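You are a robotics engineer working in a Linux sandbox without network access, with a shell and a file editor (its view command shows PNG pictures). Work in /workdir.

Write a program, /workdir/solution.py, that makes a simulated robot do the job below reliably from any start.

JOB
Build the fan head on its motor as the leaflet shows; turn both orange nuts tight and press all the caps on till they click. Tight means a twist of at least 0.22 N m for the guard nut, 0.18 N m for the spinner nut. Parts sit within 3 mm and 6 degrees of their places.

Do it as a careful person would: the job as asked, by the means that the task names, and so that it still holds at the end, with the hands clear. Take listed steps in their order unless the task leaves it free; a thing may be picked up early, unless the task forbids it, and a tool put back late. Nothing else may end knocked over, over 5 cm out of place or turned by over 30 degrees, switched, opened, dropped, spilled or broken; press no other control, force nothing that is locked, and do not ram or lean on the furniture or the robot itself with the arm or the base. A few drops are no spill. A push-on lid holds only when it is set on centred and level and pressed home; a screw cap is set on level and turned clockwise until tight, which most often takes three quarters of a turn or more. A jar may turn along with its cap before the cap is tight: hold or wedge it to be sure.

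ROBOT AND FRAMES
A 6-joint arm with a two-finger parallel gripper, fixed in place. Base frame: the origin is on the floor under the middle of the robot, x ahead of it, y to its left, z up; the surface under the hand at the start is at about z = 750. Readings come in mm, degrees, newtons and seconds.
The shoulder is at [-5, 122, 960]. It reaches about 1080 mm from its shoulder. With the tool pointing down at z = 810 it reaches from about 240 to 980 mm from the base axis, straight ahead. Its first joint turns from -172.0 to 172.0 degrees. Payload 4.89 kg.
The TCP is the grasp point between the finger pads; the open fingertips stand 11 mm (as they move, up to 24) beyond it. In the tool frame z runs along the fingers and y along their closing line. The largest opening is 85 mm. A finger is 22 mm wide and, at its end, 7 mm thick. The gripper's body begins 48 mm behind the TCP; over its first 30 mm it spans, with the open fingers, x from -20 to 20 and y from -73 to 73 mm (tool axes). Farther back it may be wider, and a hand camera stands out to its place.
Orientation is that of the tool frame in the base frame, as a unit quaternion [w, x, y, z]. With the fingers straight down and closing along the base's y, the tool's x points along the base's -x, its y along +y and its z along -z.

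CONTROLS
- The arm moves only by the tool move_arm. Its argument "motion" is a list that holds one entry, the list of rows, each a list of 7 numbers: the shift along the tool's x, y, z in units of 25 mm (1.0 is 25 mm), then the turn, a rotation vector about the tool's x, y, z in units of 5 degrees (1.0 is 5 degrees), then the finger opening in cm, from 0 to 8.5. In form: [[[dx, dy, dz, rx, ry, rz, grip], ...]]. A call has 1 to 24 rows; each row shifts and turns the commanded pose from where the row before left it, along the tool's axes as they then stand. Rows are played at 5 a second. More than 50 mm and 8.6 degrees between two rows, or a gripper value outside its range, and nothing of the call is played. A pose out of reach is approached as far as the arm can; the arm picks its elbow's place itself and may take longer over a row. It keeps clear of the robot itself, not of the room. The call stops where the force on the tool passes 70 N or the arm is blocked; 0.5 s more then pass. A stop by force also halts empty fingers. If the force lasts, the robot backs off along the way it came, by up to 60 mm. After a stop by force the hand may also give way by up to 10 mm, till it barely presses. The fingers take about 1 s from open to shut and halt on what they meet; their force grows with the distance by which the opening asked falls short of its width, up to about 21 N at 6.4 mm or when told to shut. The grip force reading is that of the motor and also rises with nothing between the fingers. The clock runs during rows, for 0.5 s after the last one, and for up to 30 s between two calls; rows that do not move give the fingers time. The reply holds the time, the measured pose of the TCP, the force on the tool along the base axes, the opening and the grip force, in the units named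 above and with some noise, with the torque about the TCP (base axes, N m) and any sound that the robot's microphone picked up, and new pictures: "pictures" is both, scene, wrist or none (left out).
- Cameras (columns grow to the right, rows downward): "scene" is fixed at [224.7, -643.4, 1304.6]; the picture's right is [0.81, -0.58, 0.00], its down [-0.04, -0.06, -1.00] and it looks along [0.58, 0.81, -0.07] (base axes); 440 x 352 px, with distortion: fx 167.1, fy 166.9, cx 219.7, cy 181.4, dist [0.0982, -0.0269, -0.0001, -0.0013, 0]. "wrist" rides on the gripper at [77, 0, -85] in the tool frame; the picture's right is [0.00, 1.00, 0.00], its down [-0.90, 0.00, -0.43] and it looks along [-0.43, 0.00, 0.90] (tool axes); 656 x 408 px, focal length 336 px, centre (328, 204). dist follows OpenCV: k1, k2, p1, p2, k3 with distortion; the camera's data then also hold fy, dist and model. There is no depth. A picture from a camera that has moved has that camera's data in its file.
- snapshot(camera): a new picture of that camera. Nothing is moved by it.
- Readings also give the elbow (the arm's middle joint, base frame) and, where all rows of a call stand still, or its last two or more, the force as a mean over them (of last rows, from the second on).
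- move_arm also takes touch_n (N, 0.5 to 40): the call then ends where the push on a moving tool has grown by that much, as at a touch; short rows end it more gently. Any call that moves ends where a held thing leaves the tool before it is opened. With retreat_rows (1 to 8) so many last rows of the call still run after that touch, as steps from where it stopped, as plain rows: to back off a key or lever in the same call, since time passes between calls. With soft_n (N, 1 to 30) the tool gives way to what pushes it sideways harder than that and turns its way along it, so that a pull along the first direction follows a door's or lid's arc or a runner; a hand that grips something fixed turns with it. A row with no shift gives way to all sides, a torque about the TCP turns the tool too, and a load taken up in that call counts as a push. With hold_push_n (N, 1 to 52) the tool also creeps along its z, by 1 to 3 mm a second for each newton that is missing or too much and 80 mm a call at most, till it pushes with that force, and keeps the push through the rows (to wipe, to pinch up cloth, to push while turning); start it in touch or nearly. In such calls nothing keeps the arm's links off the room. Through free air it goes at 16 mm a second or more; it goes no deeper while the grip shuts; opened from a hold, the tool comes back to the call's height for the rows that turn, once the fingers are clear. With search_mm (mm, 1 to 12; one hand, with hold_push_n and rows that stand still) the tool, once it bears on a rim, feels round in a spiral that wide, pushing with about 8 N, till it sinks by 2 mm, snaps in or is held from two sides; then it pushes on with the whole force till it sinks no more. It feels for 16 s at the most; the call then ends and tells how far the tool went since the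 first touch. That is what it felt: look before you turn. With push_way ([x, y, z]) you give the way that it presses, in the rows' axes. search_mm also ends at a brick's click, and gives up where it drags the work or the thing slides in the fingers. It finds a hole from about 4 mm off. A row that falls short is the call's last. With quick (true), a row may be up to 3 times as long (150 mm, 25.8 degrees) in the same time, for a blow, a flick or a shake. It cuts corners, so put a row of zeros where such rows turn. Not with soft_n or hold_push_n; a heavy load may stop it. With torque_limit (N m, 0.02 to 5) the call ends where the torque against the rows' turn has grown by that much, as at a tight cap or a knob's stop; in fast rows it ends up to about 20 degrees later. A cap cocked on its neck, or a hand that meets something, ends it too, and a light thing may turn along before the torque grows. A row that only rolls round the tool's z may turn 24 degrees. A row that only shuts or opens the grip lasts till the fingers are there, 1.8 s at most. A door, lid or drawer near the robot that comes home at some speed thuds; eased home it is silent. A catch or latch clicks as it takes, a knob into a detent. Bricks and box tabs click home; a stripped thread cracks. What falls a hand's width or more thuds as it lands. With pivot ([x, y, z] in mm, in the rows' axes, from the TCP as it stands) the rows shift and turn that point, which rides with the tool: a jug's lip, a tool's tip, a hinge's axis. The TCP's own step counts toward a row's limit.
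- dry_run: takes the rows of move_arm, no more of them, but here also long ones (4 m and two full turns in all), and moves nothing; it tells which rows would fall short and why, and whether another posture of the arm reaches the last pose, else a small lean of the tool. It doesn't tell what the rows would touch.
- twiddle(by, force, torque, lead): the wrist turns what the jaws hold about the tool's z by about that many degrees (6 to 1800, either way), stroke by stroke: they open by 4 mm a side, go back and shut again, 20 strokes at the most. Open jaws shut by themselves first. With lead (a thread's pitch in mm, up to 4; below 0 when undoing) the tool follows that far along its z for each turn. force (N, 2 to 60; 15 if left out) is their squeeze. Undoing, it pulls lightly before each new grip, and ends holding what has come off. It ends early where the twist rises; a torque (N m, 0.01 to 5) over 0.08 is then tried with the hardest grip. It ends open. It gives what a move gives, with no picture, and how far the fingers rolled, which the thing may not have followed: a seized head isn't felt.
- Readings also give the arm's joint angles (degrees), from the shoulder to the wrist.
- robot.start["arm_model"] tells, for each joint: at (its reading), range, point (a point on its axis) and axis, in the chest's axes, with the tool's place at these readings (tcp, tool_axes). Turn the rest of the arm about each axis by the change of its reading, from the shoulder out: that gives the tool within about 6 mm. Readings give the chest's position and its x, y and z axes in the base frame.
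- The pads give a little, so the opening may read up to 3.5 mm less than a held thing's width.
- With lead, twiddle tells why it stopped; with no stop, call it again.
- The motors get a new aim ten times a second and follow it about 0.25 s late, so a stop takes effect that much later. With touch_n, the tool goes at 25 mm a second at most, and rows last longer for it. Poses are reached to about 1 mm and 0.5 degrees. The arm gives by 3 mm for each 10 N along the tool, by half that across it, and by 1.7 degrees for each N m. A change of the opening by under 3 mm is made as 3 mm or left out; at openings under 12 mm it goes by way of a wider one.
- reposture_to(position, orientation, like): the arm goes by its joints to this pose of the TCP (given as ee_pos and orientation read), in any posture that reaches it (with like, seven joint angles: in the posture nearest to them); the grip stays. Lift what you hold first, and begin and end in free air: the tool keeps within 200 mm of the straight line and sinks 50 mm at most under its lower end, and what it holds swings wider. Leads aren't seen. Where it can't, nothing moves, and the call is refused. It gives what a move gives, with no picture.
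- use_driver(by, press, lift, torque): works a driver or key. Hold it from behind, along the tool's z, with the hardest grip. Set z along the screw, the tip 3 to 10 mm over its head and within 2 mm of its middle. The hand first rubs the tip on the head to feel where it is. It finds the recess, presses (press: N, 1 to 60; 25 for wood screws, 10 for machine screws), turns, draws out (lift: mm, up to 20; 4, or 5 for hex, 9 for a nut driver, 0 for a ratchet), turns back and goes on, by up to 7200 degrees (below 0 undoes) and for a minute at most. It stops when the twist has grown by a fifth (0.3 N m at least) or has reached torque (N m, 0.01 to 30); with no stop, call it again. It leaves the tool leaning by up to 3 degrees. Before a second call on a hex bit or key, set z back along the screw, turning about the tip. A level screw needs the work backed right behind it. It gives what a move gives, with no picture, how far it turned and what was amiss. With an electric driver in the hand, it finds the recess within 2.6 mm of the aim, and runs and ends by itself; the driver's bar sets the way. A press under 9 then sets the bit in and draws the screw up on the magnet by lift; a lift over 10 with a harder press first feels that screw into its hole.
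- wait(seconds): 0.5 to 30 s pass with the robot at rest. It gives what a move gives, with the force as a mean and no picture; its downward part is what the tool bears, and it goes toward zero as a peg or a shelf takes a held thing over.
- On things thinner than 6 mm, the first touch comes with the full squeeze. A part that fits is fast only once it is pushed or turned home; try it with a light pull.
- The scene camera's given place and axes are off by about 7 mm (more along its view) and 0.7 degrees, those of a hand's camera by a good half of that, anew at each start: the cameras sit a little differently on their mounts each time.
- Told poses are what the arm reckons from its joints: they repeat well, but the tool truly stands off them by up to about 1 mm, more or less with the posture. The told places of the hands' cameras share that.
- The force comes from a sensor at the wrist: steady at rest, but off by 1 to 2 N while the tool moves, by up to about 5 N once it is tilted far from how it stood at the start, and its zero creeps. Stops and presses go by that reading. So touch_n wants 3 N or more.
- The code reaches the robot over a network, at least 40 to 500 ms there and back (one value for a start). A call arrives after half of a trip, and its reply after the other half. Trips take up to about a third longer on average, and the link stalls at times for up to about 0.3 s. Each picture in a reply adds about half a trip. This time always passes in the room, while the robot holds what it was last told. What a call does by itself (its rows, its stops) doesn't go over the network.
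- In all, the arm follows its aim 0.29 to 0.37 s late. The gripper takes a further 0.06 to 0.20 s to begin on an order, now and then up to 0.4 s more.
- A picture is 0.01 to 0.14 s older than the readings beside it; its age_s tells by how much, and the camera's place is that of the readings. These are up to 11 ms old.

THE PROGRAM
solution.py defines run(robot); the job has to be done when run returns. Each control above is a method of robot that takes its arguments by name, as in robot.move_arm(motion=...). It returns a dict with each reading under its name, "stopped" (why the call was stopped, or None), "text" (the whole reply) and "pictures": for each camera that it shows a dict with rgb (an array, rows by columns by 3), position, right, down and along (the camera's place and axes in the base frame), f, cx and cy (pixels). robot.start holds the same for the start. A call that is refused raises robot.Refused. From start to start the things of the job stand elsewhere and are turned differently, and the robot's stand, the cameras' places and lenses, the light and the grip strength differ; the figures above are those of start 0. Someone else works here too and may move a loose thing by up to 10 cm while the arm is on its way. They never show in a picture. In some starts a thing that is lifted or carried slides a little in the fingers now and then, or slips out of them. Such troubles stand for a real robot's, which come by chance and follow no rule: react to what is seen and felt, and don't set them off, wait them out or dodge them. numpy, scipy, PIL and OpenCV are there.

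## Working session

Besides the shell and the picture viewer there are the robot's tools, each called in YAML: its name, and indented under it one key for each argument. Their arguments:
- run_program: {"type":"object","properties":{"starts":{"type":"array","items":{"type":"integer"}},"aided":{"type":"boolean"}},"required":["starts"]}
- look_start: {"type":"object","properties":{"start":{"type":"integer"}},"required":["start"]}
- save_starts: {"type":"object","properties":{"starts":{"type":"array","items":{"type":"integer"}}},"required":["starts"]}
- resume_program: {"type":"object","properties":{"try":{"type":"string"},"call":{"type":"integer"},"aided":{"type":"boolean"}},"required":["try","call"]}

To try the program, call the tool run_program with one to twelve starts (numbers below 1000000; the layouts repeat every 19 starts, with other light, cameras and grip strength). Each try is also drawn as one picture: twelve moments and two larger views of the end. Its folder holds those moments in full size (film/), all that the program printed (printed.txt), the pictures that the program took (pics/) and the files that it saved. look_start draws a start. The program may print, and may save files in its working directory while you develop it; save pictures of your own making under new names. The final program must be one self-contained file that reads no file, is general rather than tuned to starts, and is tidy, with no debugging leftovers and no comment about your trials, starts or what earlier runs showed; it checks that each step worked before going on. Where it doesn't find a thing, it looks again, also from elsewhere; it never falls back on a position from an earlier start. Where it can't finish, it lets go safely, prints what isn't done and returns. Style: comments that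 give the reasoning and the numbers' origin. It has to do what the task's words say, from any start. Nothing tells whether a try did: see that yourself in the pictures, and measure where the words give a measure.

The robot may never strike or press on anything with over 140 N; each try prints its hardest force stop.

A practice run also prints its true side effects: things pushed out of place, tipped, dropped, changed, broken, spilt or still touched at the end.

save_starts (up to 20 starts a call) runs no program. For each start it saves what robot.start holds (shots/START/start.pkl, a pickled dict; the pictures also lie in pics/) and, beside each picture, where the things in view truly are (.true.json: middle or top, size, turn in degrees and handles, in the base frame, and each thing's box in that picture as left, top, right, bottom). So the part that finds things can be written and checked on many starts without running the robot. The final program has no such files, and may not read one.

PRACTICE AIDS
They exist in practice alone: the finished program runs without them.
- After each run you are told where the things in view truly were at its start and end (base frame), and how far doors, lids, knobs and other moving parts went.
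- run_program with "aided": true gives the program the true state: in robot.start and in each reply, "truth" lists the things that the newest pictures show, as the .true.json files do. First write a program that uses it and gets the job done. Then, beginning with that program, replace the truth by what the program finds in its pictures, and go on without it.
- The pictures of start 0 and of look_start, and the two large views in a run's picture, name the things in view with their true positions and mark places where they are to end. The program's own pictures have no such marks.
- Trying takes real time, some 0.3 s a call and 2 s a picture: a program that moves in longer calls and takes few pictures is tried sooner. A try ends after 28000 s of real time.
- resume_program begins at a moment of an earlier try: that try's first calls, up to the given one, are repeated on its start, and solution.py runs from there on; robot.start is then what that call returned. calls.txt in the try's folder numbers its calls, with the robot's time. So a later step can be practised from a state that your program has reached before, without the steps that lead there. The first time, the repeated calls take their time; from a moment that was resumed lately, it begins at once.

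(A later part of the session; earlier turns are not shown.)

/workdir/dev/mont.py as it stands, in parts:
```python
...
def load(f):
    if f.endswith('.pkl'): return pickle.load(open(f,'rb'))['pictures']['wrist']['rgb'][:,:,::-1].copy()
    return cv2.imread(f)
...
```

View /workdir/tmp/ov1.png

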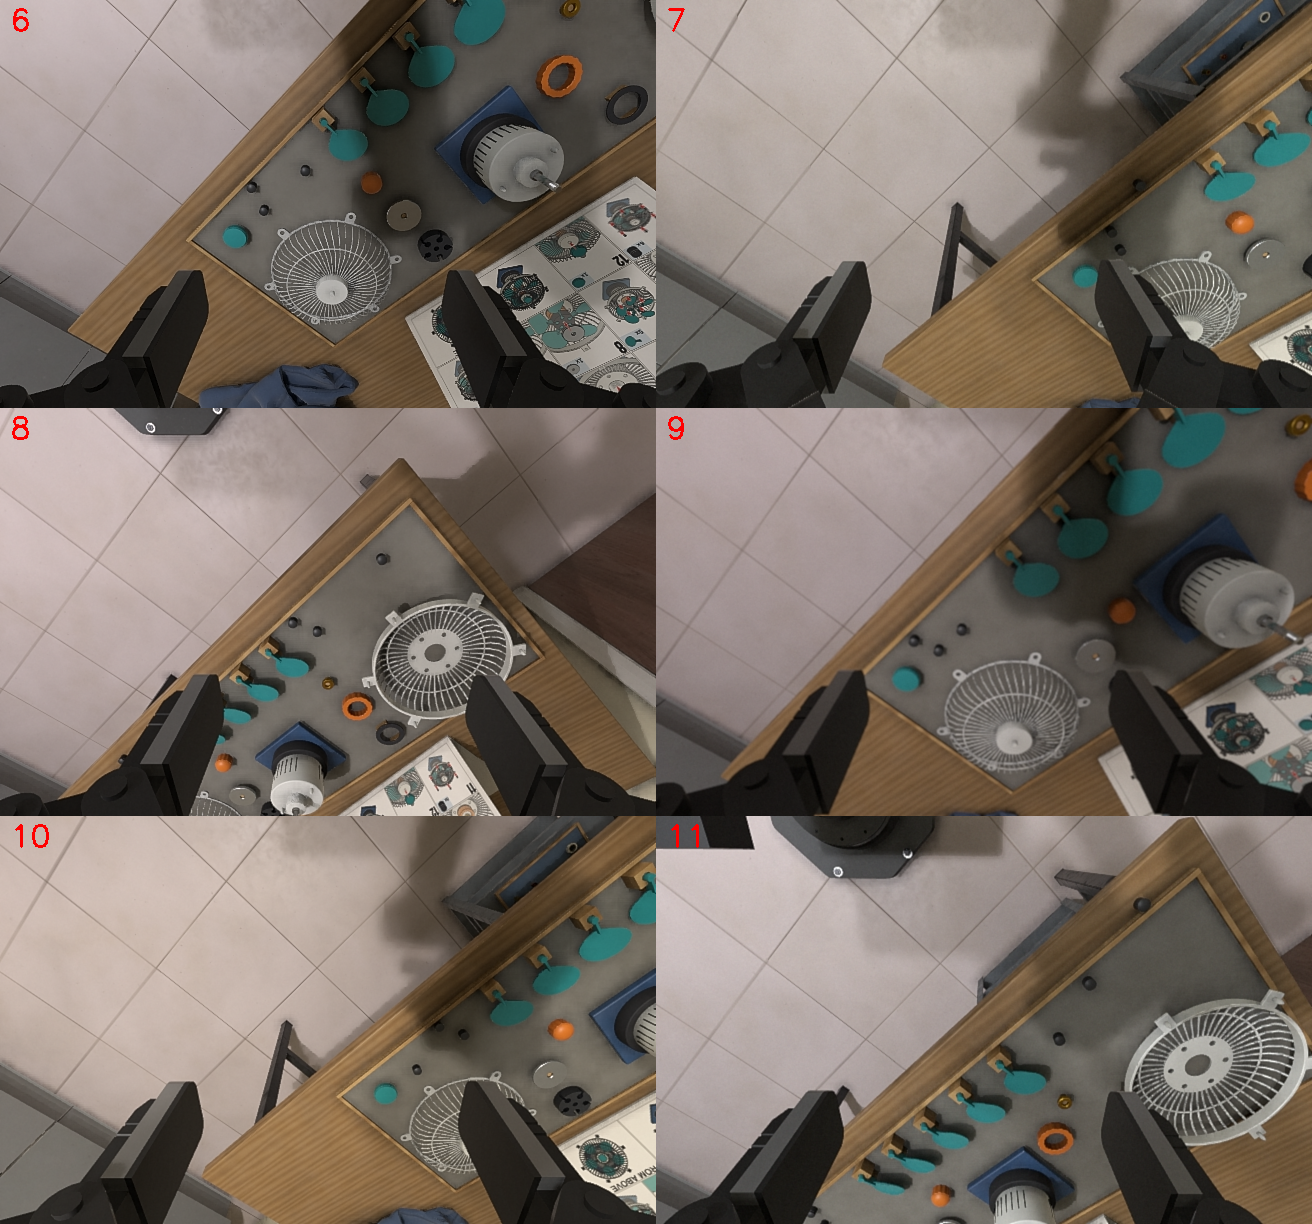

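```bash
cd /workdir; mkdir -p src; cat > src/a_geom.py <<'E'
"""Builds the fan head on its motor, in the order of the leaflet.

Units are mm, degrees, newtons and seconds; places are in the base frame unless said otherwise.
"""
import cv2
import numpy as np
from scipy.spatial.transform import Rotation

# ------------------------------------------------------------------------------------ geometry

EX, EY, UP = np.eye(3)
FLAT = np.array([1.0, 1.0, 0.0])
FINGERS_DOWN = np.diag([-1.0, 1.0, -1.0])


def turn(vector):
    """The matrix of a rotation vector."""
    return Rotation.from_rotvec(np.array(vector, float), degrees=True).as_matrix()


def turn_of(matrix):
    """The rotation vector of a matrix."""
    return Rotation.from_matrix(matrix).as_rotvec(degrees=True)


def norm(vectors):
    return np.linalg.norm(vectors, axis=-1)


def unit(vectors):
    return vectors / np.maximum(norm(vectors), 1e-9)[..., None]


def heading(angles):
    """Level unit vectors at these angles from the x axis."""
    a = np.radians(angles)
    return np.stack([np.cos(a), np.sin(a), 0 * a], -1)


def azimuth(vector):
    return np.degrees(np.arctan2(vector[1], vector[0]))


def wrap(angle, period=360.0):
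    return (angle + period / 2) % period - period / 2


def apart(a, b):
    """Distance as seen from above."""
    return norm((a - b)[..., :2])


def slope(axis):
    """Angle of a unit vector from straight up."""
    return np.degrees(np.arccos(np.clip(axis[2], -1, 1)))


def lean_to(axis):
    """The shortest rotation vector that takes 'up' to this unit vector."""
    return unit(np.cross(UP, axis) + 1e-7 * EX) * slope(axis)


def hand_turn(yaw, pitch=0.0):
    """Fingers down with the camera looking toward yaw; a pitch swings the fingertips that way too."""
    return turn(yaw * UP) @ FINGERS_DOWN @ turn(-pitch * EY)


class Pose:
    """A place p and an orientation R."""

    def __init__(self, p=(0, 0, 0), R=None):
        self.p = np.array(p, float)
        self.R = np.eye(3) if R is None else R

    def __call__(self, points):
        return np.asarray(points, float) @ self.R.T + self.p

    def __matmul__(self, other):
        return Pose(self(other.p), self.R @ other.R)

    def __add__(self, shift):
        return Pose(self.p + shift, self.R)

    def inverse(self):
        return Pose(-self.R.T @ self.p, self.R.T)

    def nudged(self, step):
        """Shifted by step[:3] and turned by step[3:], in its own axes."""
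        return self @ Pose(step[:3], turn(step[3:]))

    def at_height(self, z):
        return Pose([self.p[0], self.p[1], z], self.R)

    @property
    def axis(self):
        return self.R[:, 2]

    @property
    def yaw(self):
        return azimuth(self.R[:, 0])

E
cat > src/b_arm.py <<'E'

# ------------------------------------------------------------------------------------- the arm

# Link lengths, from arm_model with the joints set square.
SHOULDER = np.array([60.0, 0.0, 960.0])
UPPER_ARM, FOREARM, SIDE_OFFSET, WRIST_LINK, WRIST_TO_TCP = 425.0, 392.0, 134.0, 100.0, 242.0
STRETCH = 813.0   # shoulder to wrist with the elbow still bent by 11 degrees
ROLL = 165.0      # the last joint ends at 175


def wrist(pose):
    """The wrist's two joint centres and the first joint's angle for a pose of the tool."""
    outer = pose.p - WRIST_TO_TCP * pose.axis
    swing = azimuth(outer - SHOULDER) - np.degrees(np.arcsin(min(1.0, SIDE_OFFSET / apart(outer, SHOULDER))))
    inner = outer - WRIST_LINK * unit(np.cross(pose.axis, heading(swing + 90)))
    return outer, inner, swing


def stretch(pose):
    return norm(wrist(pose)[1] - SHOULDER)


def roll(pose):
    """The last joint's angle. It grows as the tool turns clockwise, seen from above."""
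    outer, inner, _ = wrist(pose)
    back = unit(inner - outer)
    return np.degrees(np.arctan2(pose.R[:, 0] @ np.cross(pose.axis, back), pose.R[:, 0] @ back))


def reachable(pose):
    return 200 < stretch(pose) <= STRETCH and abs(roll(pose)) <= ROLL


def within_reach(pose):
    """The same place, with the fingers leaning outward as far as it takes to get there."""
    outward = turn(-0.5 * heading(azimuth(pose.p - SHOULDER) + 90))
    for _ in range(90):
        if stretch(pose) <= STRETCH:
            break
        pose = Pose(pose.p, outward @ pose.R)
    return pose


def fingertip(opening):
    """How far the tips stand beyond the TCP: the arc of a 57 mm link, fitted to touches at five openings."""
    return np.sqrt(57.15 ** 2 - (opening / 2 - 5.6) ** 2) - 33.6


def lean_and_yaw(pose):
    """An orientation as a lean and a yaw, the yaw counted within the last joint's range."""
    lean = lean_to(-pose.axis)
    yaw = azimuth((turn(-lean) @ pose.R @ FINGERS_DOWN)[:, 0])
    middle = wrist(pose)[2] - roll(pose)
    return lean, middle + wrap(yaw - middle)


def between(a, b, step, swing):
    """Poses from a to b, at most step (mm) and swing (degrees) apart, easing in and out."""
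    (lean_a, yaw_a), (lean_b, yaw_b) = lean_and_yaw(a), lean_and_yaw(b)
    mixed = min(swing, 7.0)   # the limit is 8.6 degrees; the rest is kept for within_reach
    rows = max(norm(b.p - a.p) / step, norm(lean_b - lean_a) / mixed, 1e-3)
    # Rows that only roll may turn 24 degrees, so what does not fit in on the way is rolled halfway.
    free = np.sqrt(max((max(rows, 3) * mixed) ** 2 - norm(lean_b - lean_a) ** 2, 0))
    along = yaw_b - yaw_a if swing <= mixed else np.clip(yaw_b - yaw_a, -free, free)
    rolled = yaw_b - yaw_a - along
    rows = max(rows, np.hypot(along, norm(lean_b - lean_a)) / mixed)
    ramp = [0.35] if step > 16 and norm(b.p - a.p) > 16 else []
    shares = ramp + [1.0] * int(np.ceil(rows - 2 * sum(ramp))) + ramp
    shares = np.cumsum(shares) / np.sum(shares)
    half, rolls = (len(shares) + 1) // 2, int(np.ceil(abs(rolled) / swing))
    stations = [(s, 0.0) for s in shares[:half]]
    stations += [(shares[half - 1], rolled * (i + 1) / rolls) for i in range(rolls)]
    stations += [(s, rolled) for s in shares[half:]]
    return [within_reach(Pose(a.p + s * (b.p - a.p),
                              turn(lean_a + s * (lean_b - lean_a)) @ hand_turn(yaw_a + s * along + extra)))
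            for s, extra in stations]


class Arm:
    """Moves the tool to poses in the base frame and keeps the newest readings."""

    def __init__(self, robot):
        self.robot = robot
        self.asked = 85.0
        self.note(robot.start)

    def note(self, reply):
        w, x, y, z = reply["orientation"]
        self.reply = reply
        self.pose = Pose(reply["ee_pos"], Rotation.from_quat([x, y, z, w]).as_matrix())
        self.opening = reply["opening"]
        self.stopped = reply["stopped"] or ""

    def row(self, shift=(0, 0, 0), rotation=(0, 0, 0)):
        return [float(x) / 25 for x in shift] + [float(x) / 5 for x in rotation] + [float(self.asked) / 10]

    def play(self, rows, **options):
        """Plays rows, 24 to a call, until one is stopped."""
        for first in range(0, len(rows), 24):
            last = first + 24 >= len(rows)
            given = {k: v for k, v in options.items() if last or k != "pictures"}
            self.note(self.robot.move_arm(motion=[rows[first:first + 24]], **given))
            if self.stopped:
                break

    def rows_through(self, legs, swing):
        rows, now = [], self.pose
        for goal, step in legs:
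            for pose in between(now, within_reach(goal), step, swing):
                change = now.inverse() @ pose
                rotation = turn_of(change.R)
                if norm(change.p) < 1e-6 and norm(rotation[:2]) < 1e-3:
                    rows.append(self.row(rotation=rotation[2] * UP))
                else:
                    n = max(1, int(np.ceil(norm(rotation) / 8.5)))
                    rows += [self.row(turn(-rotation * i / n) @ change.p / n, rotation / n) for i in range(n)]
                now = pose
        return rows

    def follow(self, legs, swing=23.5, rest=0, **options):
        """Goes through legs of (pose, mm per row), then stands still for so many rows."""
        self.play(self.rows_through(legs, swing) + [self.row()] * rest, **options)

    def go(self, pose, step=48.0, **options):
        self.follow([(pose, step)], **options)

    def grip(self, opening):
        self.asked = min(opening, 85.0)
        self.play([self.row()])

E
cat > dev/collect.py <<'E'
import pickle,time
def run(robot):
    a=Arm(robot); n=[0]; known={}
    def learn(d):
        for t in d['truth']: known[(t['name'],round(t['centre'][0]/6),round(t['centre'][1]/6))]=t
    learn(robot.start)
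    def look(name,pose,zs=0):
        if not reachable(within_reach(pose)): print('skip',name); return
        legs=[(pose,48)]
        if zs:
            legs=([(a.pose.at_height(zs),48)] if a.pose.p[2]<zs-3 else [])+([(pose.at_height(zs),48)] if pose.p[2]<zs-3 else [])+legs
        a.follow(legs,rest=1,pictures='wrist'); n[0]+=1; learn(a.reply)
        if a.stopped: print(a.stopped)
        g=within_reach(pose)
        if n[0]<8 or norm(a.pose.p-g.p)>2: print(name,(a.pose.p-g.p).round(1),turn_of(g.R.T@a.pose.R).round(1),round(roll(g)),a.reply['joint angles'][6])
        pickle.dump(dict(a.reply),open(f'{name}_{n[0]:02d}.pkl','wb'))
    u,v=heading(-45),heading(45)
    get=lambda nm:[t for t in known.values() if t['name']==nm]
    M=np.array(get('clamp disc')[0]['centre'])*FLAT-155*u+10*v
    a.asked=0
    for uu in (330,110,-110,-330):
        look('survey',Pose(M+uu*u-175*v+1050*UP,hand_turn(45)))
    a.asked=85
    for yaw in (150,60,-30,-120):
        look('cal',Pose(M+935*UP,hand_turn(yaw)),960 if yaw==150 else 0)
    a.asked=0
    a.go(Pose(M+942*UP,hand_turn(-120)),rest=4); a.go(Pose(M+925*UP,hand_turn(-120)),1.5,touch_n=3); print('touch',a.pose.p,a.opening)
    pickle.dump(dict(a.reply),open('touch.pk','wb'))
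    last=M
    things=[t for t in known.values() if t['name'] not in ('motor housing','fan head tray','fan head leaflet')]
    vanes=sorted(get('fan vane'),key=lambda t:np.dot(t['centre'],u))
    things=[t for t in things if t not in vanes[1:4]]
    things.sort(key=lambda t:(np.dot(np.array(t['centre'])-M,v)<-120,np.dot(t['centre'],u)*(1 if np.dot(np.array(t['centre'])-M,v)<-120 else -1)))
    for t in things:
        P=np.array(t['centre'])*FLAT; w=min(85,t['size'][0]+16); top=t['foot_top_z'][1]; nm=t['name'].replace(' ','')
        h=top+22
        if nm=='fanvane': P=P-25*v
        if nm=='rimcap': w=50; h=805
        if nm=='rearguard': h=900
        if nm=='frontguard': h=900
        a.asked=w
        front=(P-M)@v<-120 and (last-M)@v<-120
        zs=830 if front else 960 if ((P-M)@u)*((last-M)@u)<=0 else 870
        look(nm,Pose(P+(h+fingertip(w))*UP,hand_turn(45)),zs); last=P
        if nm=='rimcap' and t['tilt']>30:
            a.asked=85
            for yaw in (150,90,30,-30,-90,-150):
                look('lying',Pose(P-45*heading(yaw)+812*UP,hand_turn(yaw)))
    a.go(a.pose.at_height(900))
    pickle.dump(list(known.values()),open('known.pk','wb'))
    print([(int((t['centre']-M)@u),int((t['centre']-M)@v),t['centre'][2],t['tilt']) for t in get('rim cap')])
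E
cat src/a_geom.py src/b_arm.py dev/collect.py > solution.py; cat > tmp/t.py <<'E'
exec(open('solution.py').read())
import pickle
class Fake:
    def __init__(s):
        s.start=pickle.load(open('shots/18/start.pkl','rb'))
a=Arm(Fake()); print(roll(a.pose),a.reply['joint angles'])
import time;t=time.time()
for g in (Pose([1027,239,820],hand_turn(150)),Pose([300,400,900],hand_turn(-100,40)),a.pose+[.3,0,0]):
    r=np.array(a.rows_through([(g,48)],23.5)); print(len(r),(norm(r[:,:3])*25).round(),(norm(r[:,3:6])*5).round(1))
print(time.time()-t)
E
python3 tmp/t.py
```

```text
18.53348825264824 [18.5, 1.9, 0.0, 94.7, 96.7, 90.0, 18.5]
17 [17. 47. 47. 47. 47. 47. 47.  0.  0.  0. 47. 47. 47. 47. 47. 47. 17.] [ 2.4  6.9  6.9  6.9  6.9  6.9  6.9 21.8 21.8 21.8  6.9  6.9  6.9  6.9
  6.9  6.9  2.4]
12 [16. 45. 45. 45.  0.  0.  0.  0. 45. 45. 45. 16.] [ 2.3  6.5  6.5  6.5 20.6 20.6 20.6 20.6  6.5  6.5  6.5  2.3]
1 [0.] [0.]
0.04182887077331543
```

run_program:
  starts: [5,9,16,18]
  aided: true

```text
start 5: the program ran to its end; ended at 108 s after 33 calls; force stops 0; side effects: none; picture: runs/011_start5/film.png
truly, at the start (base frame, mm): rear guard middle [515.0, 751.0, 784.0], turned -15.0 degrees; vane hub middle [898.0, 474.0, 766.0], turned -45.0 degrees; fan vane middle [525.0, 518.0, 775.0], turned 45.0 degrees; fan vane middle [574.0, 468.0, 775.0], turned 45.0 degrees; fan vane middle [624.0, 419.0, 775.0], turned 45.0 degrees; fan vane middle [673.0, 369.0, 775.0], turned 45.0 degrees; fan vane middle [723.0, 320.0, 775.0], turned 45.0 degrees; clamp disc middle [841.0, 417.0, 769.0], turned -45.0 degrees; front guard middle [956.0, 310.0, 786.0], turned -15.0 degrees; guard nut middle [619.0, 633.0, 765.0], turned -45.0 degrees; spinner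 nut middle [793.0, 461.0, 769.0], turned -51.0 degrees; rim cap middle [433.0, 500.0, 757.0], turned -55.0 degrees; rim cap middle [355.0, 603.0, 757.0], turned 1.0 degrees; rim cap middle [415.0, 581.0, 765.0], turned 1.0 degrees; hub cap middle [880.0, 159.0, 769.0], turned -45.0 degrees
truly, at the end (base frame, mm): rear guard middle [515.0, 751.0, 784.0], turned -15.0 degrees; vane hub middle [898.0, 474.0, 766.0], turned -45.0 degrees; fan vane middle [525.0, 518.0, 775.0], turned 45.0 degrees; fan vane middle [574.0, 468.0, 775.0], turned 45.0 degrees; fan vane middle [624.0, 419.0, 775.0], turned 45.0 degrees; fan vane middle [673.0, 369.0, 775.0], turned 45.0 degrees; fan vane middle [723.0, 320.0, 775.0], turned 45.0 degrees; clamp disc middle [841.0, 417.0, 769.0], turned -45.0 degrees; front guard middle [956.0, 310.0, 786.0], turned -15.0 degrees; guard nut middle [619.0, 633.0, 765.0], turned -45.0 degrees; spinner nut middle [793.0, 461.0, 769.0], turned -51.0 degrees; rim cap middle [746.0, 252.0, 765.0], turned -132.0 degrees; rim cap middle [775.0, 213.0, 765.0], turned -11.0 degrees; rim cap middle [836.0, 206.0, 765.0], turned -45.0 degrees; hub cap middle [880.0, 159.0, 769.0], turned -45.0 degrees; fan head tray middle [707.0, 502.0, 764.0], turned -45.0 degrees
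survey [-0.4 -0.7  0.9] [-0.2  0.2 -0. ] -42 -42.0
survey [ 0.4  0.6 -0.8] [ 0.2 -0.2 -0. ] -28 -28.0
survey [ 0.2  1.1 -0.1] [ 0.  -0.1 -0. ] -11 -10.6
survey [0.6 0.  0. ] [-0.   0.1  0.1] 8 7.7
cal [-0.3 -0.9  0.2] [-0.1  0.1  0.1] -121 -120.6
cal [0.2 0.3 0.6] [ 0.1  0.1 -0.3] -31 -30.9
cal [ 0.  -0.4 -0.5] [-0.1  0.1  0.2] 59 59.4
touch [738.5 534.  932. ] 0.0
spinnernut [-0.6 -1.1  2. ] [-0.4 -0.3 -0.3] -22 -22.2
guardwasher [ 2.2  2.2 -4.8] [0.7 0.2 0.4] -5 -4.7
skip lying
[(-192, -239, 757.0, 88), (-320, -222, 757.0, 0), (-262, -195, 765.0, 0), (204, -193, 765.0, 0), (252, -200, 765.0, 0), (300, -162, 765.0, 0)]

start 9: the program ran to its end; ended at 107 s after 34 calls; force stops 0; side effects: none; picture: runs/011_start9/film.png
truly, at the start (base frame, mm): rear guard middle [444.0, 680.0, 784.0], turned -15.0 degrees; drive collar middle [499.0, 513.0, 769.0], turned -45.0 degrees; vane hub middle [827.0, 403.0, 766.0], turned -45.0 degrees; fan vane middle [454.0, 447.0, 775.0], turned 45.0 degrees; fan vane middle [504.0, 398.0, 775.0], turned 45.0 degrees; fan vane middle [553.0, 348.0, 775.0], turned 45.0 degrees; fan vane middle [603.0, 299.0, 775.0], turned 45.0 degrees; fan vane middle [652.0, 249.0, 775.0], turned 45.0 degrees; clamp disc middle [771.0, 346.0, 769.0], turned -45.0 degrees; front guard middle [885.0, 239.0, 786.0], turned -15.0 degrees; guard nut middle [548.0, 562.0, 765.0], turned -45.0 degrees; spinner nut middle [705.0, 371.0, 769.0], turned 33.0 degrees; rim cap middle [750.0, 104.0, 765.0], turned 56.0 degrees; rim cap middle [733.0, 168.0, 765.0], turned -45.0 degrees; rim cap middle [765.0, 136.0, 765.0], turned -45.0 degrees; hub cap middle [810.0, 88.0, 769.0], turned -45.0 degrees
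truly, at the end (base frame, mm): rear guard middle [444.0, 680.0, 784.0], turned -15.0 degrees; vane hub middle [827.0, 403.0, 766.0], turned -45.0 degrees; fan vane middle [454.0, 447.0, 775.0], turned 45.0 degrees; fan vane middle [504.0, 398.0, 775.0], turned 45.0 degrees; fan vane middle [553.0, 348.0, 775.0], turned 45.0 degrees; fan vane middle [603.0, 299.0, 775.0], turned 45.0 degrees; fan vane middle [652.0, 249.0, 775.0], turned 45.0 degrees; clamp disc middle [771.0, 346.0, 769.0], turned -45.0 degrees; front guard middle [885.0, 239.0, 786.0], turned -15.0 degrees; guard nut middle [548.0, 562.0, 765.0], turned -45.0 degrees; spinner nut middle [705.0, 371.0, 769.0], turned 33.0 degrees; rim cap middle [750.0, 104.0, 765.0], turned 56.0 degrees; rim cap middle [733.0, 168.0, 765.0], turned -45.0 degrees; rim cap middle [765.0, 136.0, 765.0], turned -45.0 degrees; hub cap middle [810.0, 88.0, 769.0], turned -45.0 degrees; fan head tray middle [636.0, 431.0, 764.0], turned -45.0 degrees
survey [-0.4 -0.3 -0.3] [-0.1 -0.3  0.1] -47 -47.3
survey [ 0.1  0.3 -0.4] [0.  0.3 0.2] -33 -32.4
survey [-1.1 -0.8 -0.7] [ 0.4  0.2 -0.3] -13 -12.8
survey [-0.2  0.2  0.9] [-0.2 -0.2 -0.3] 9 8.6
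cal [ 0.  -1.5 -0.4] [-0.1  0.   0.3] -123 -122.6
cal [-0.1 -0.2  0.5] [-0.1 -0.1 -0.2] -33 -33.0
cal [-0.2  0.1 -0.4] [0.1 0.1 0. ] 57 57.1
touch [667.7 462.4 931.1] 0.0
[(311, -195, 765.0, 0), (253, -162, 765.0, 0), (299, -162, 765.0, 0), (-286, -222, 757.0, 0), (-357, -236, 757.0, 87), (-48, -227, 757.0, 0)]

start 16: the program ran to its end; ended at 74 s after 28 calls; force stops 0; side effects: none; picture: runs/011_start16/film.png
truly, at the start (base frame, mm): rear guard middle [545.0, 666.0, 785.0], turned 44.0 degrees; guard washer middle [679.0, 552.0, 768.0], turned -45.0 degrees; drive collar middle [569.0, 442.0, 769.0], turned -45.0 degrees; vane hub middle [898.0, 332.0, 766.0], turned -45.0 degrees; fan vane middle [525.0, 376.0, 775.0], turned 45.0 degrees; fan vane middle [574.0, 327.0, 775.0], turned 45.0 degrees; fan vane middle [624.0, 277.0, 775.0], turned 45.0 degrees; fan vane middle [673.0, 228.0, 775.0], turned 45.0 degrees; fan vane middle [722.0, 179.0, 773.0], turned 44.0 degrees; clamp disc middle [841.0, 276.0, 769.0], turned -45.0 degrees; front guard middle [956.0, 168.0, 786.0], turned -15.0 degrees; guard nut middle [619.0, 491.0, 765.0], turned -45.0 degrees; spinner nut middle [750.0, 255.0, 769.0], turned -88.0 degrees; rim cap middle [750.0, 59.0, 757.0], turned 86.0 degrees; rim cap middle [337.0, 536.0, 765.0], turned -56.0 degrees; rim cap middle [605.0, 203.0, 757.0], turned 43.0 degrees
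truly, at the end (base frame, mm): rear guard middle [545.0, 666.0, 785.0], turned 44.0 degrees; vane hub middle [898.0, 332.0, 766.0], turned -45.0 degrees; fan vane middle [525.0, 376.0, 775.0], turned 45.0 degrees; fan vane middle [574.0, 327.0, 775.0], turned 45.0 degrees; fan vane middle [624.0, 277.0, 775.0], turned 45.0 degrees; fan vane middle [673.0, 228.0, 775.0], turned 45.0 degrees; fan vane middle [722.0, 179.0, 773.0], turned 44.0 degrees; clamp disc middle [841.0, 276.0, 769.0], turned -45.0 degrees; front guard middle [956.0, 168.0, 786.0], turned -15.0 degrees; guard nut middle [619.0, 491.0, 765.0], turned -45.0 degrees; spinner nut middle [750.0, 255.0, 769.0], turned -88.0 degrees; rim cap middle [750.0, 59.0, 757.0], turned 86.0 degrees; rim cap middle [836.0, 65.0, 765.0], turned -45.0 degrees; hub cap middle [880.0, 18.0, 769.0], turned -45.0 degrees; fan head tray middle [707.0, 361.0, 764.0], turned -45.0 degrees; motor housing middle [739.0, 392.0, 833.0], turned -45.0 degrees
survey [-0.2 -0.3 -0.1] [-0.1 -0.1  0.2] -52 -52.0
survey [-0.5 -0.6  0.4] [-0.   0.1 -0.2] -40 -40.2
survey [-0.3  0.3 -0.6] [-0.   0.1 -0.2] -22 -22.3
survey [ 0.9 -0.6 -0.6] [ 0.1 -0.3  0.3] -1 -0.4
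cal [ 0.3  0.8 -0.5] [-0.4 -0.  -0.2] -130 -129.9
cal [0.  0.4 0.1] [ 0.1 -0.1 -0. ] -40 -39.7
cal [-0.2 -0.2  0.1] [-0.   0.4  0.1] 50 50.2
touch [738.4 392.5 931.8] 0.0
frontguard [ 0.7  0.6 -1.9] [-0.5 -0.1 -0.1] -43 -43.2
[(244, -227, 757.0, 0), (-385, -182, 765.0, 0), (39, -228, 757.0, 0), (300, -162, 765.0, 0), (-131, -228, 757.0, 0), (-378, -224, 757.0, 0)]

start 18: the program ran to its end; ended at 81 s after 28 calls; force stops 0; side effects: none; picture: runs/011_start18/film.png
truly, at the start (base frame, mm): rear guard middle [585.0, 680.0, 784.0], turned -15.0 degrees; guard washer middle [750.0, 622.0, 768.0], turned -45.0 degrees; drive collar middle [640.0, 513.0, 769.0], turned -45.0 degrees; vane hub middle [969.0, 403.0, 766.0], turned -45.0 degrees; fan vane middle [596.0, 447.0, 775.0], turned 45.0 degrees; fan vane middle [645.0, 398.0, 775.0], turned 45.0 degrees; fan vane middle [695.0, 348.0, 775.0], turned 45.0 degrees; fan vane middle [744.0, 299.0, 775.0], turned 45.0 degrees; fan vane middle [794.0, 249.0, 775.0], turned 45.0 degrees; clamp disc middle [912.0, 346.0, 769.0], turned -45.0 degrees; front guard middle [1027.0, 239.0, 786.0], turned -15.0 degrees; guard nut middle [689.0, 562.0, 765.0], turned -45.0 degrees; spinner nut middle [861.0, 295.0, 769.0], turned -45.0 degrees; rim cap middle [823.0, 135.0, 757.0], turned 116.0 degrees; rim cap middle [504.0, 448.0, 757.0], turned -54.0 degrees; rim cap middle [890.0, 115.0, 765.0], turned -45.0 degrees
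truly, at the end (base frame, mm): rear guard middle [585.0, 680.0, 784.0], turned -15.0 degrees; guard washer middle [750.0, 622.0, 768.0], turned -45.0 degrees; vane hub middle [969.0, 403.0, 766.0], turned -45.0 degrees; fan vane middle [596.0, 447.0, 775.0], turned 45.0 degrees; fan vane middle [645.0, 398.0, 775.0], turned 45.0 degrees; fan vane middle [695.0, 348.0, 775.0], turned 45.0 degrees; fan vane middle [744.0, 299.0, 775.0], turned 45.0 degrees; fan vane middle [794.0, 249.0, 775.0], turned 45.0 degrees; clamp disc middle [912.0, 346.0, 769.0], turned -45.0 degrees; front guard middle [1027.0, 239.0, 786.0], turned -15.0 degrees; guard nut middle [689.0, 562.0, 765.0], turned -45.0 degrees; spinner nut middle [861.0, 295.0, 769.0], turned -45.0 degrees; rim cap middle [823.0, 135.0, 757.0], turned 116.0 degrees; rim cap middle [890.0, 115.0, 765.0], turned -45.0 degrees; rim cap middle [907.0, 136.0, 765.0], turned -45.0 degrees; hub cap middle [951.0, 88.0, 769.0], turned -45.0 degrees
survey [-0.1  0.8 -0.4] [0.1 0.1 0. ] -47 -47.0
survey [-0.2 -0.7  1.1] [-0.2 -0.2  0.1] -35 -34.9
survey [-0.2 -0.1 -0.1] [ 0.  -0.1 -0.3] -19 -19.3
survey [-0.5  0.  -0.7] [-0.1  0.5  0.2] -1 -0.4
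cal [1.7 1.2 2.1] [ 0.1  0.1 -0.2] -127 -127.2
cal [-0.6  0.3 -0.3] [ 0.3  0.  -0. ] -37 -37.0
cal [-0.2  0.  -0.6] [0.1 0.1 0.3] 53 53.1
touch [809.2 463.  932. ] 0.0
[(241, -222, 757.0, 0), (-205, -226, 757.0, 0), (302, -188, 765.0, 0), (299, -162, 765.0, 0), (-315, -226, 757.0, 0), (-335, -194, 765.0, 0)]
```

```bash
cd /workdir; ls -ld --time-style=full-iso runs/* | tail -4
```

```text
drwxr-xr-x 4 agent agent 4096 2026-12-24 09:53:07.242326223 +0000 runs/011_start16
drwxr-xr-x 4 agent agent 4096 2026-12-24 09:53:08.718326157 +0000 runs/011_start18
drwxr-xr-x 4 agent agent 4096 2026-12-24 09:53:42.526324639 +0000 runs/011_start5
drwxr-xr-x 4 agent agent 4096 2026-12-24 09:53:40.906324711 +0000 runs/011_start9
```

```bash
cd /workdir && ls . src dev runs && cat src/a_geom.py src/b_arm.py
```

```text
.:
dev
pics
runs
shots
solution.py
src
start0
tmp

dev:
ba.py
collect.py
lib0.py
meas.py
mont.py

runs:
002_start1
003_start0
004_start0
005_start0
006_start0
007_start0
008_start0
009_start0
010_start0
011_start16
011_start18
011_start5
011_start9

src:
a_geom.py
b_arm.py
"""Builds the fan head on its motor, in the order of the leaflet.

Units are mm, degrees, newtons and seconds; places are in the base frame unless said otherwise.
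"""
import cv2
import numpy as np
from scipy.spatial.transform import Rotation

# ------------------------------------------------------------------------------------ geometry

EX, EY, UP = np.eye(3)
FLAT = np.array([1.0, 1.0, 0.0])
FINGERS_DOWN = np.diag([-1.0, 1.0, -1.0])


def turn(vector):
    """The matrix of a rotation vector."""
    return Rotation.from_rotvec(np.array(vector, float), degrees=True).as_matrix()


def turn_of(matrix):
    """The rotation vector of a matrix."""
    return Rotation.from_matrix(matrix).as_rotvec(degrees=True)


def norm(vectors):
    return np.linalg.norm(vectors, axis=-1)


def unit(vectors):
    return vectors / np.maximum(norm(vectors), 1e-9)[..., None]


def heading(angles):
    """Level unit vectors at these angles from the x axis."""
    a = np.radians(angles)
    return np.stack([np.cos(a), np.sin(a), 0 * a], -1)


def azimuth(vector):
    return np.degrees(np.arctan2(vector[1], vector[0]))


def wrap(angle, period=360.0):
    return (angle + period / 2) % period - period / 2


def apart(a, b):
    """Distance as seen from above."""
    return norm((a - b)[..., :2])


def slope(axis):
    """Angle of a unit vector from straight up."""
    return np.degrees(np.arccos(np.clip(axis[2], -1, 1)))


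def lean_to(axis):
    """The shortest rotation vector that takes 'up' to this unit vector."""
    return unit(np.cross(UP, axis) + 1e-7 * EX) * slope(axis)


def hand_turn(yaw, pitch=0.0):
    """Fingers down with the camera looking toward yaw; a pitch swings the fingertips that way too."""
    return turn(yaw * UP) @ FINGERS_DOWN @ turn(-pitch * EY)


class Pose:
    """A place p and an orientation R."""

    def __init__(self, p=(0, 0, 0), R=None):
        self.p = np.array(p, float)
        self.R = np.eye(3) if R is None else R

    def __call__(self, points):
        return np.asarray(points, float) @ self.R.T + self.p

    def __matmul__(self, other):
        return Pose(self(other.p), self.R @ other.R)

    def __add__(self, shift):
        return Pose(self.p + shift, self.R)

    def inverse(self):
        return Pose(-self.R.T @ self.p, self.R.T)

    def nudged(self, step):
        """Shifted by step[:3] and turned by step[3:], in its own axes."""
        return self @ Pose(step[:3], turn(step[3:]))

    def at_height(self, z):
        return Pose([self.p[0], self.p[1], z], self.R)

    @property
    def axis(self):
        return self.R[:, 2]

    @property
    def yaw(self):
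        return azimuth(self.R[:, 0])


# ------------------------------------------------------------------------------------- the arm

# Link lengths, from arm_model with the joints set square.
SHOULDER = np.array([60.0, 0.0, 960.0])
UPPER_ARM, FOREARM, SIDE_OFFSET, WRIST_LINK, WRIST_TO_TCP = 425.0, 392.0, 134.0, 100.0, 242.0
STRETCH = 813.0   # shoulder to wrist with the elbow still bent by 11 degrees
ROLL = 165.0      # the last joint ends at 175


def wrist(pose):
    """The wrist's two joint centres and the first joint's angle for a pose of the tool."""
    outer = pose.p - WRIST_TO_TCP * pose.axis
    swing = azimuth(outer - SHOULDER) - np.degrees(np.arcsin(min(1.0, SIDE_OFFSET / apart(outer, SHOULDER))))
    inner = outer - WRIST_LINK * unit(np.cross(pose.axis, heading(swing + 90)))
    return outer, inner, swing


def stretch(pose):
    return norm(wrist(pose)[1] - SHOULDER)


def roll(pose):
    """The last joint's angle. It grows as the tool turns clockwise, seen from above."""
    outer, inner, _ = wrist(pose)
    back = unit(inner - outer)
    return np.degrees(np.arctan2(pose.R[:, 0] @ np.cross(pose.axis, back), pose.R[:, 0] @ back))


def reachable(pose):
    return 200 < stretch(pose) <= STRETCH and abs(roll(pose)) <= ROLL


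def within_reach(pose):
    """The same place, with the fingers leaning outward as far as it takes to get there."""
    outward = turn(-0.5 * heading(azimuth(pose.p - SHOULDER) + 90))
    for _ in range(90):
        if stretch(pose) <= STRETCH:
            break
        pose = Pose(pose.p, outward @ pose.R)
    return pose


def fingertip(opening):
    """How far the tips stand beyond the TCP: the arc of a 57 mm link, fitted to touches at five openings."""
    return np.sqrt(57.15 ** 2 - (opening / 2 - 5.6) ** 2) - 33.6


def lean_and_yaw(pose):
    """An orientation as a lean and a yaw, the yaw counted within the last joint's range."""
    lean = lean_to(-pose.axis)
    yaw = azimuth((turn(-lean) @ pose.R @ FINGERS_DOWN)[:, 0])
    middle = wrist(pose)[2] - roll(pose)
    return lean, middle + wrap(yaw - middle)


def between(a, b, step, swing):
    """Poses from a to b, at most step (mm) and swing (degrees) apart, easing in and out."""
    (lean_a, yaw_a), (lean_b, yaw_b) = lean_and_yaw(a), lean_and_yaw(b)
    mixed = min(swing, 7.0)   # the limit is 8.6 degrees; the rest is kept for within_reach
    rows = max(norm(b.p - a.p) / step, norm(lean_b - lean_a) / mixed, 1e-3)
    # Rows that only roll may turn 24 degrees, so what does not fit in on the way is rolled halfway.
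    free = np.sqrt(max((max(rows, 3) * mixed) ** 2 - norm(lean_b - lean_a) ** 2, 0))
    along = yaw_b - yaw_a if swing <= mixed else np.clip(yaw_b - yaw_a, -free, free)
    rolled = yaw_b - yaw_a - along
    rows = max(rows, np.hypot(along, norm(lean_b - lean_a)) / mixed)
    ramp = [0.35] if step > 16 and norm(b.p - a.p) > 16 else []
    shares = ramp + [1.0] * int(np.ceil(rows - 2 * sum(ramp))) + ramp
    shares = np.cumsum(shares) / np.sum(shares)
    half, rolls = (len(shares) + 1) // 2, int(np.ceil(abs(rolled) / swing))
    stations = [(s, 0.0) for s in shares[:half]]
    stations += [(shares[half - 1], rolled * (i + 1) / rolls) for i in range(rolls)]
    stations += [(s, rolled) for s in shares[half:]]
    return [within_reach(Pose(a.p + s * (b.p - a.p),
                              turn(lean_a + s * (lean_b - lean_a)) @ hand_turn(yaw_a + s * along + extra)))
            for s, extra in stations]


class Arm:
    """Moves the tool to poses in the base frame and keeps the newest readings."""

    def __init__(self, robot):
        self.robot = robot
        self.asked = 85.0
        self.note(robot.start)

    def note(self, reply):
        w, x, y, z = reply["orientation"]
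        self.reply = reply
        self.pose = Pose(reply["ee_pos"], Rotation.from_quat([x, y, z, w]).as_matrix())
        self.opening = reply["opening"]
        self.stopped = reply["stopped"] or ""

    def row(self, shift=(0, 0, 0), rotation=(0, 0, 0)):
        return [float(x) / 25 for x in shift] + [float(x) / 5 for x in rotation] + [float(self.asked) / 10]

    def play(self, rows, **options):
        """Plays rows, 24 to a call, until one is stopped."""
        for first in range(0, len(rows), 24):
            last = first + 24 >= len(rows)
            given = {k: v for k, v in options.items() if last or k != "pictures"}
            self.note(self.robot.move_arm(motion=[rows[first:first + 24]], **given))
            if self.stopped:
                break

    def rows_through(self, legs, swing):
        rows, now = [], self.pose
        for goal, step in legs:
            for pose in between(now, within_reach(goal), step, swing):
                change = now.inverse() @ pose
                rotation = turn_of(change.R)
                if norm(change.p) < 1e-6 and norm(rotation[:2]) < 1e-3:
                    rows.append(self.row(rotation=rotation[2] * UP))
                else:
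                    n = max(1, int(np.ceil(norm(rotation) / 8.5)))
                    rows += [self.row(turn(-rotation * i / n) @ change.p / n, rotation / n) for i in range(n)]
                now = pose
        return rows

    def follow(self, legs, swing=23.5, rest=0, **options):
        """Goes through legs of (pose, mm per row), then stands still for so many rows."""
        self.play(self.rows_through(legs, swing) + [self.row()] * rest, **options)

    def go(self, pose, step=48.0, **options):
        self.follow([(pose, step)], **options)

    def grip(self, opening):
        self.asked = min(opening, 85.0)
        self.play([self.row()])
```

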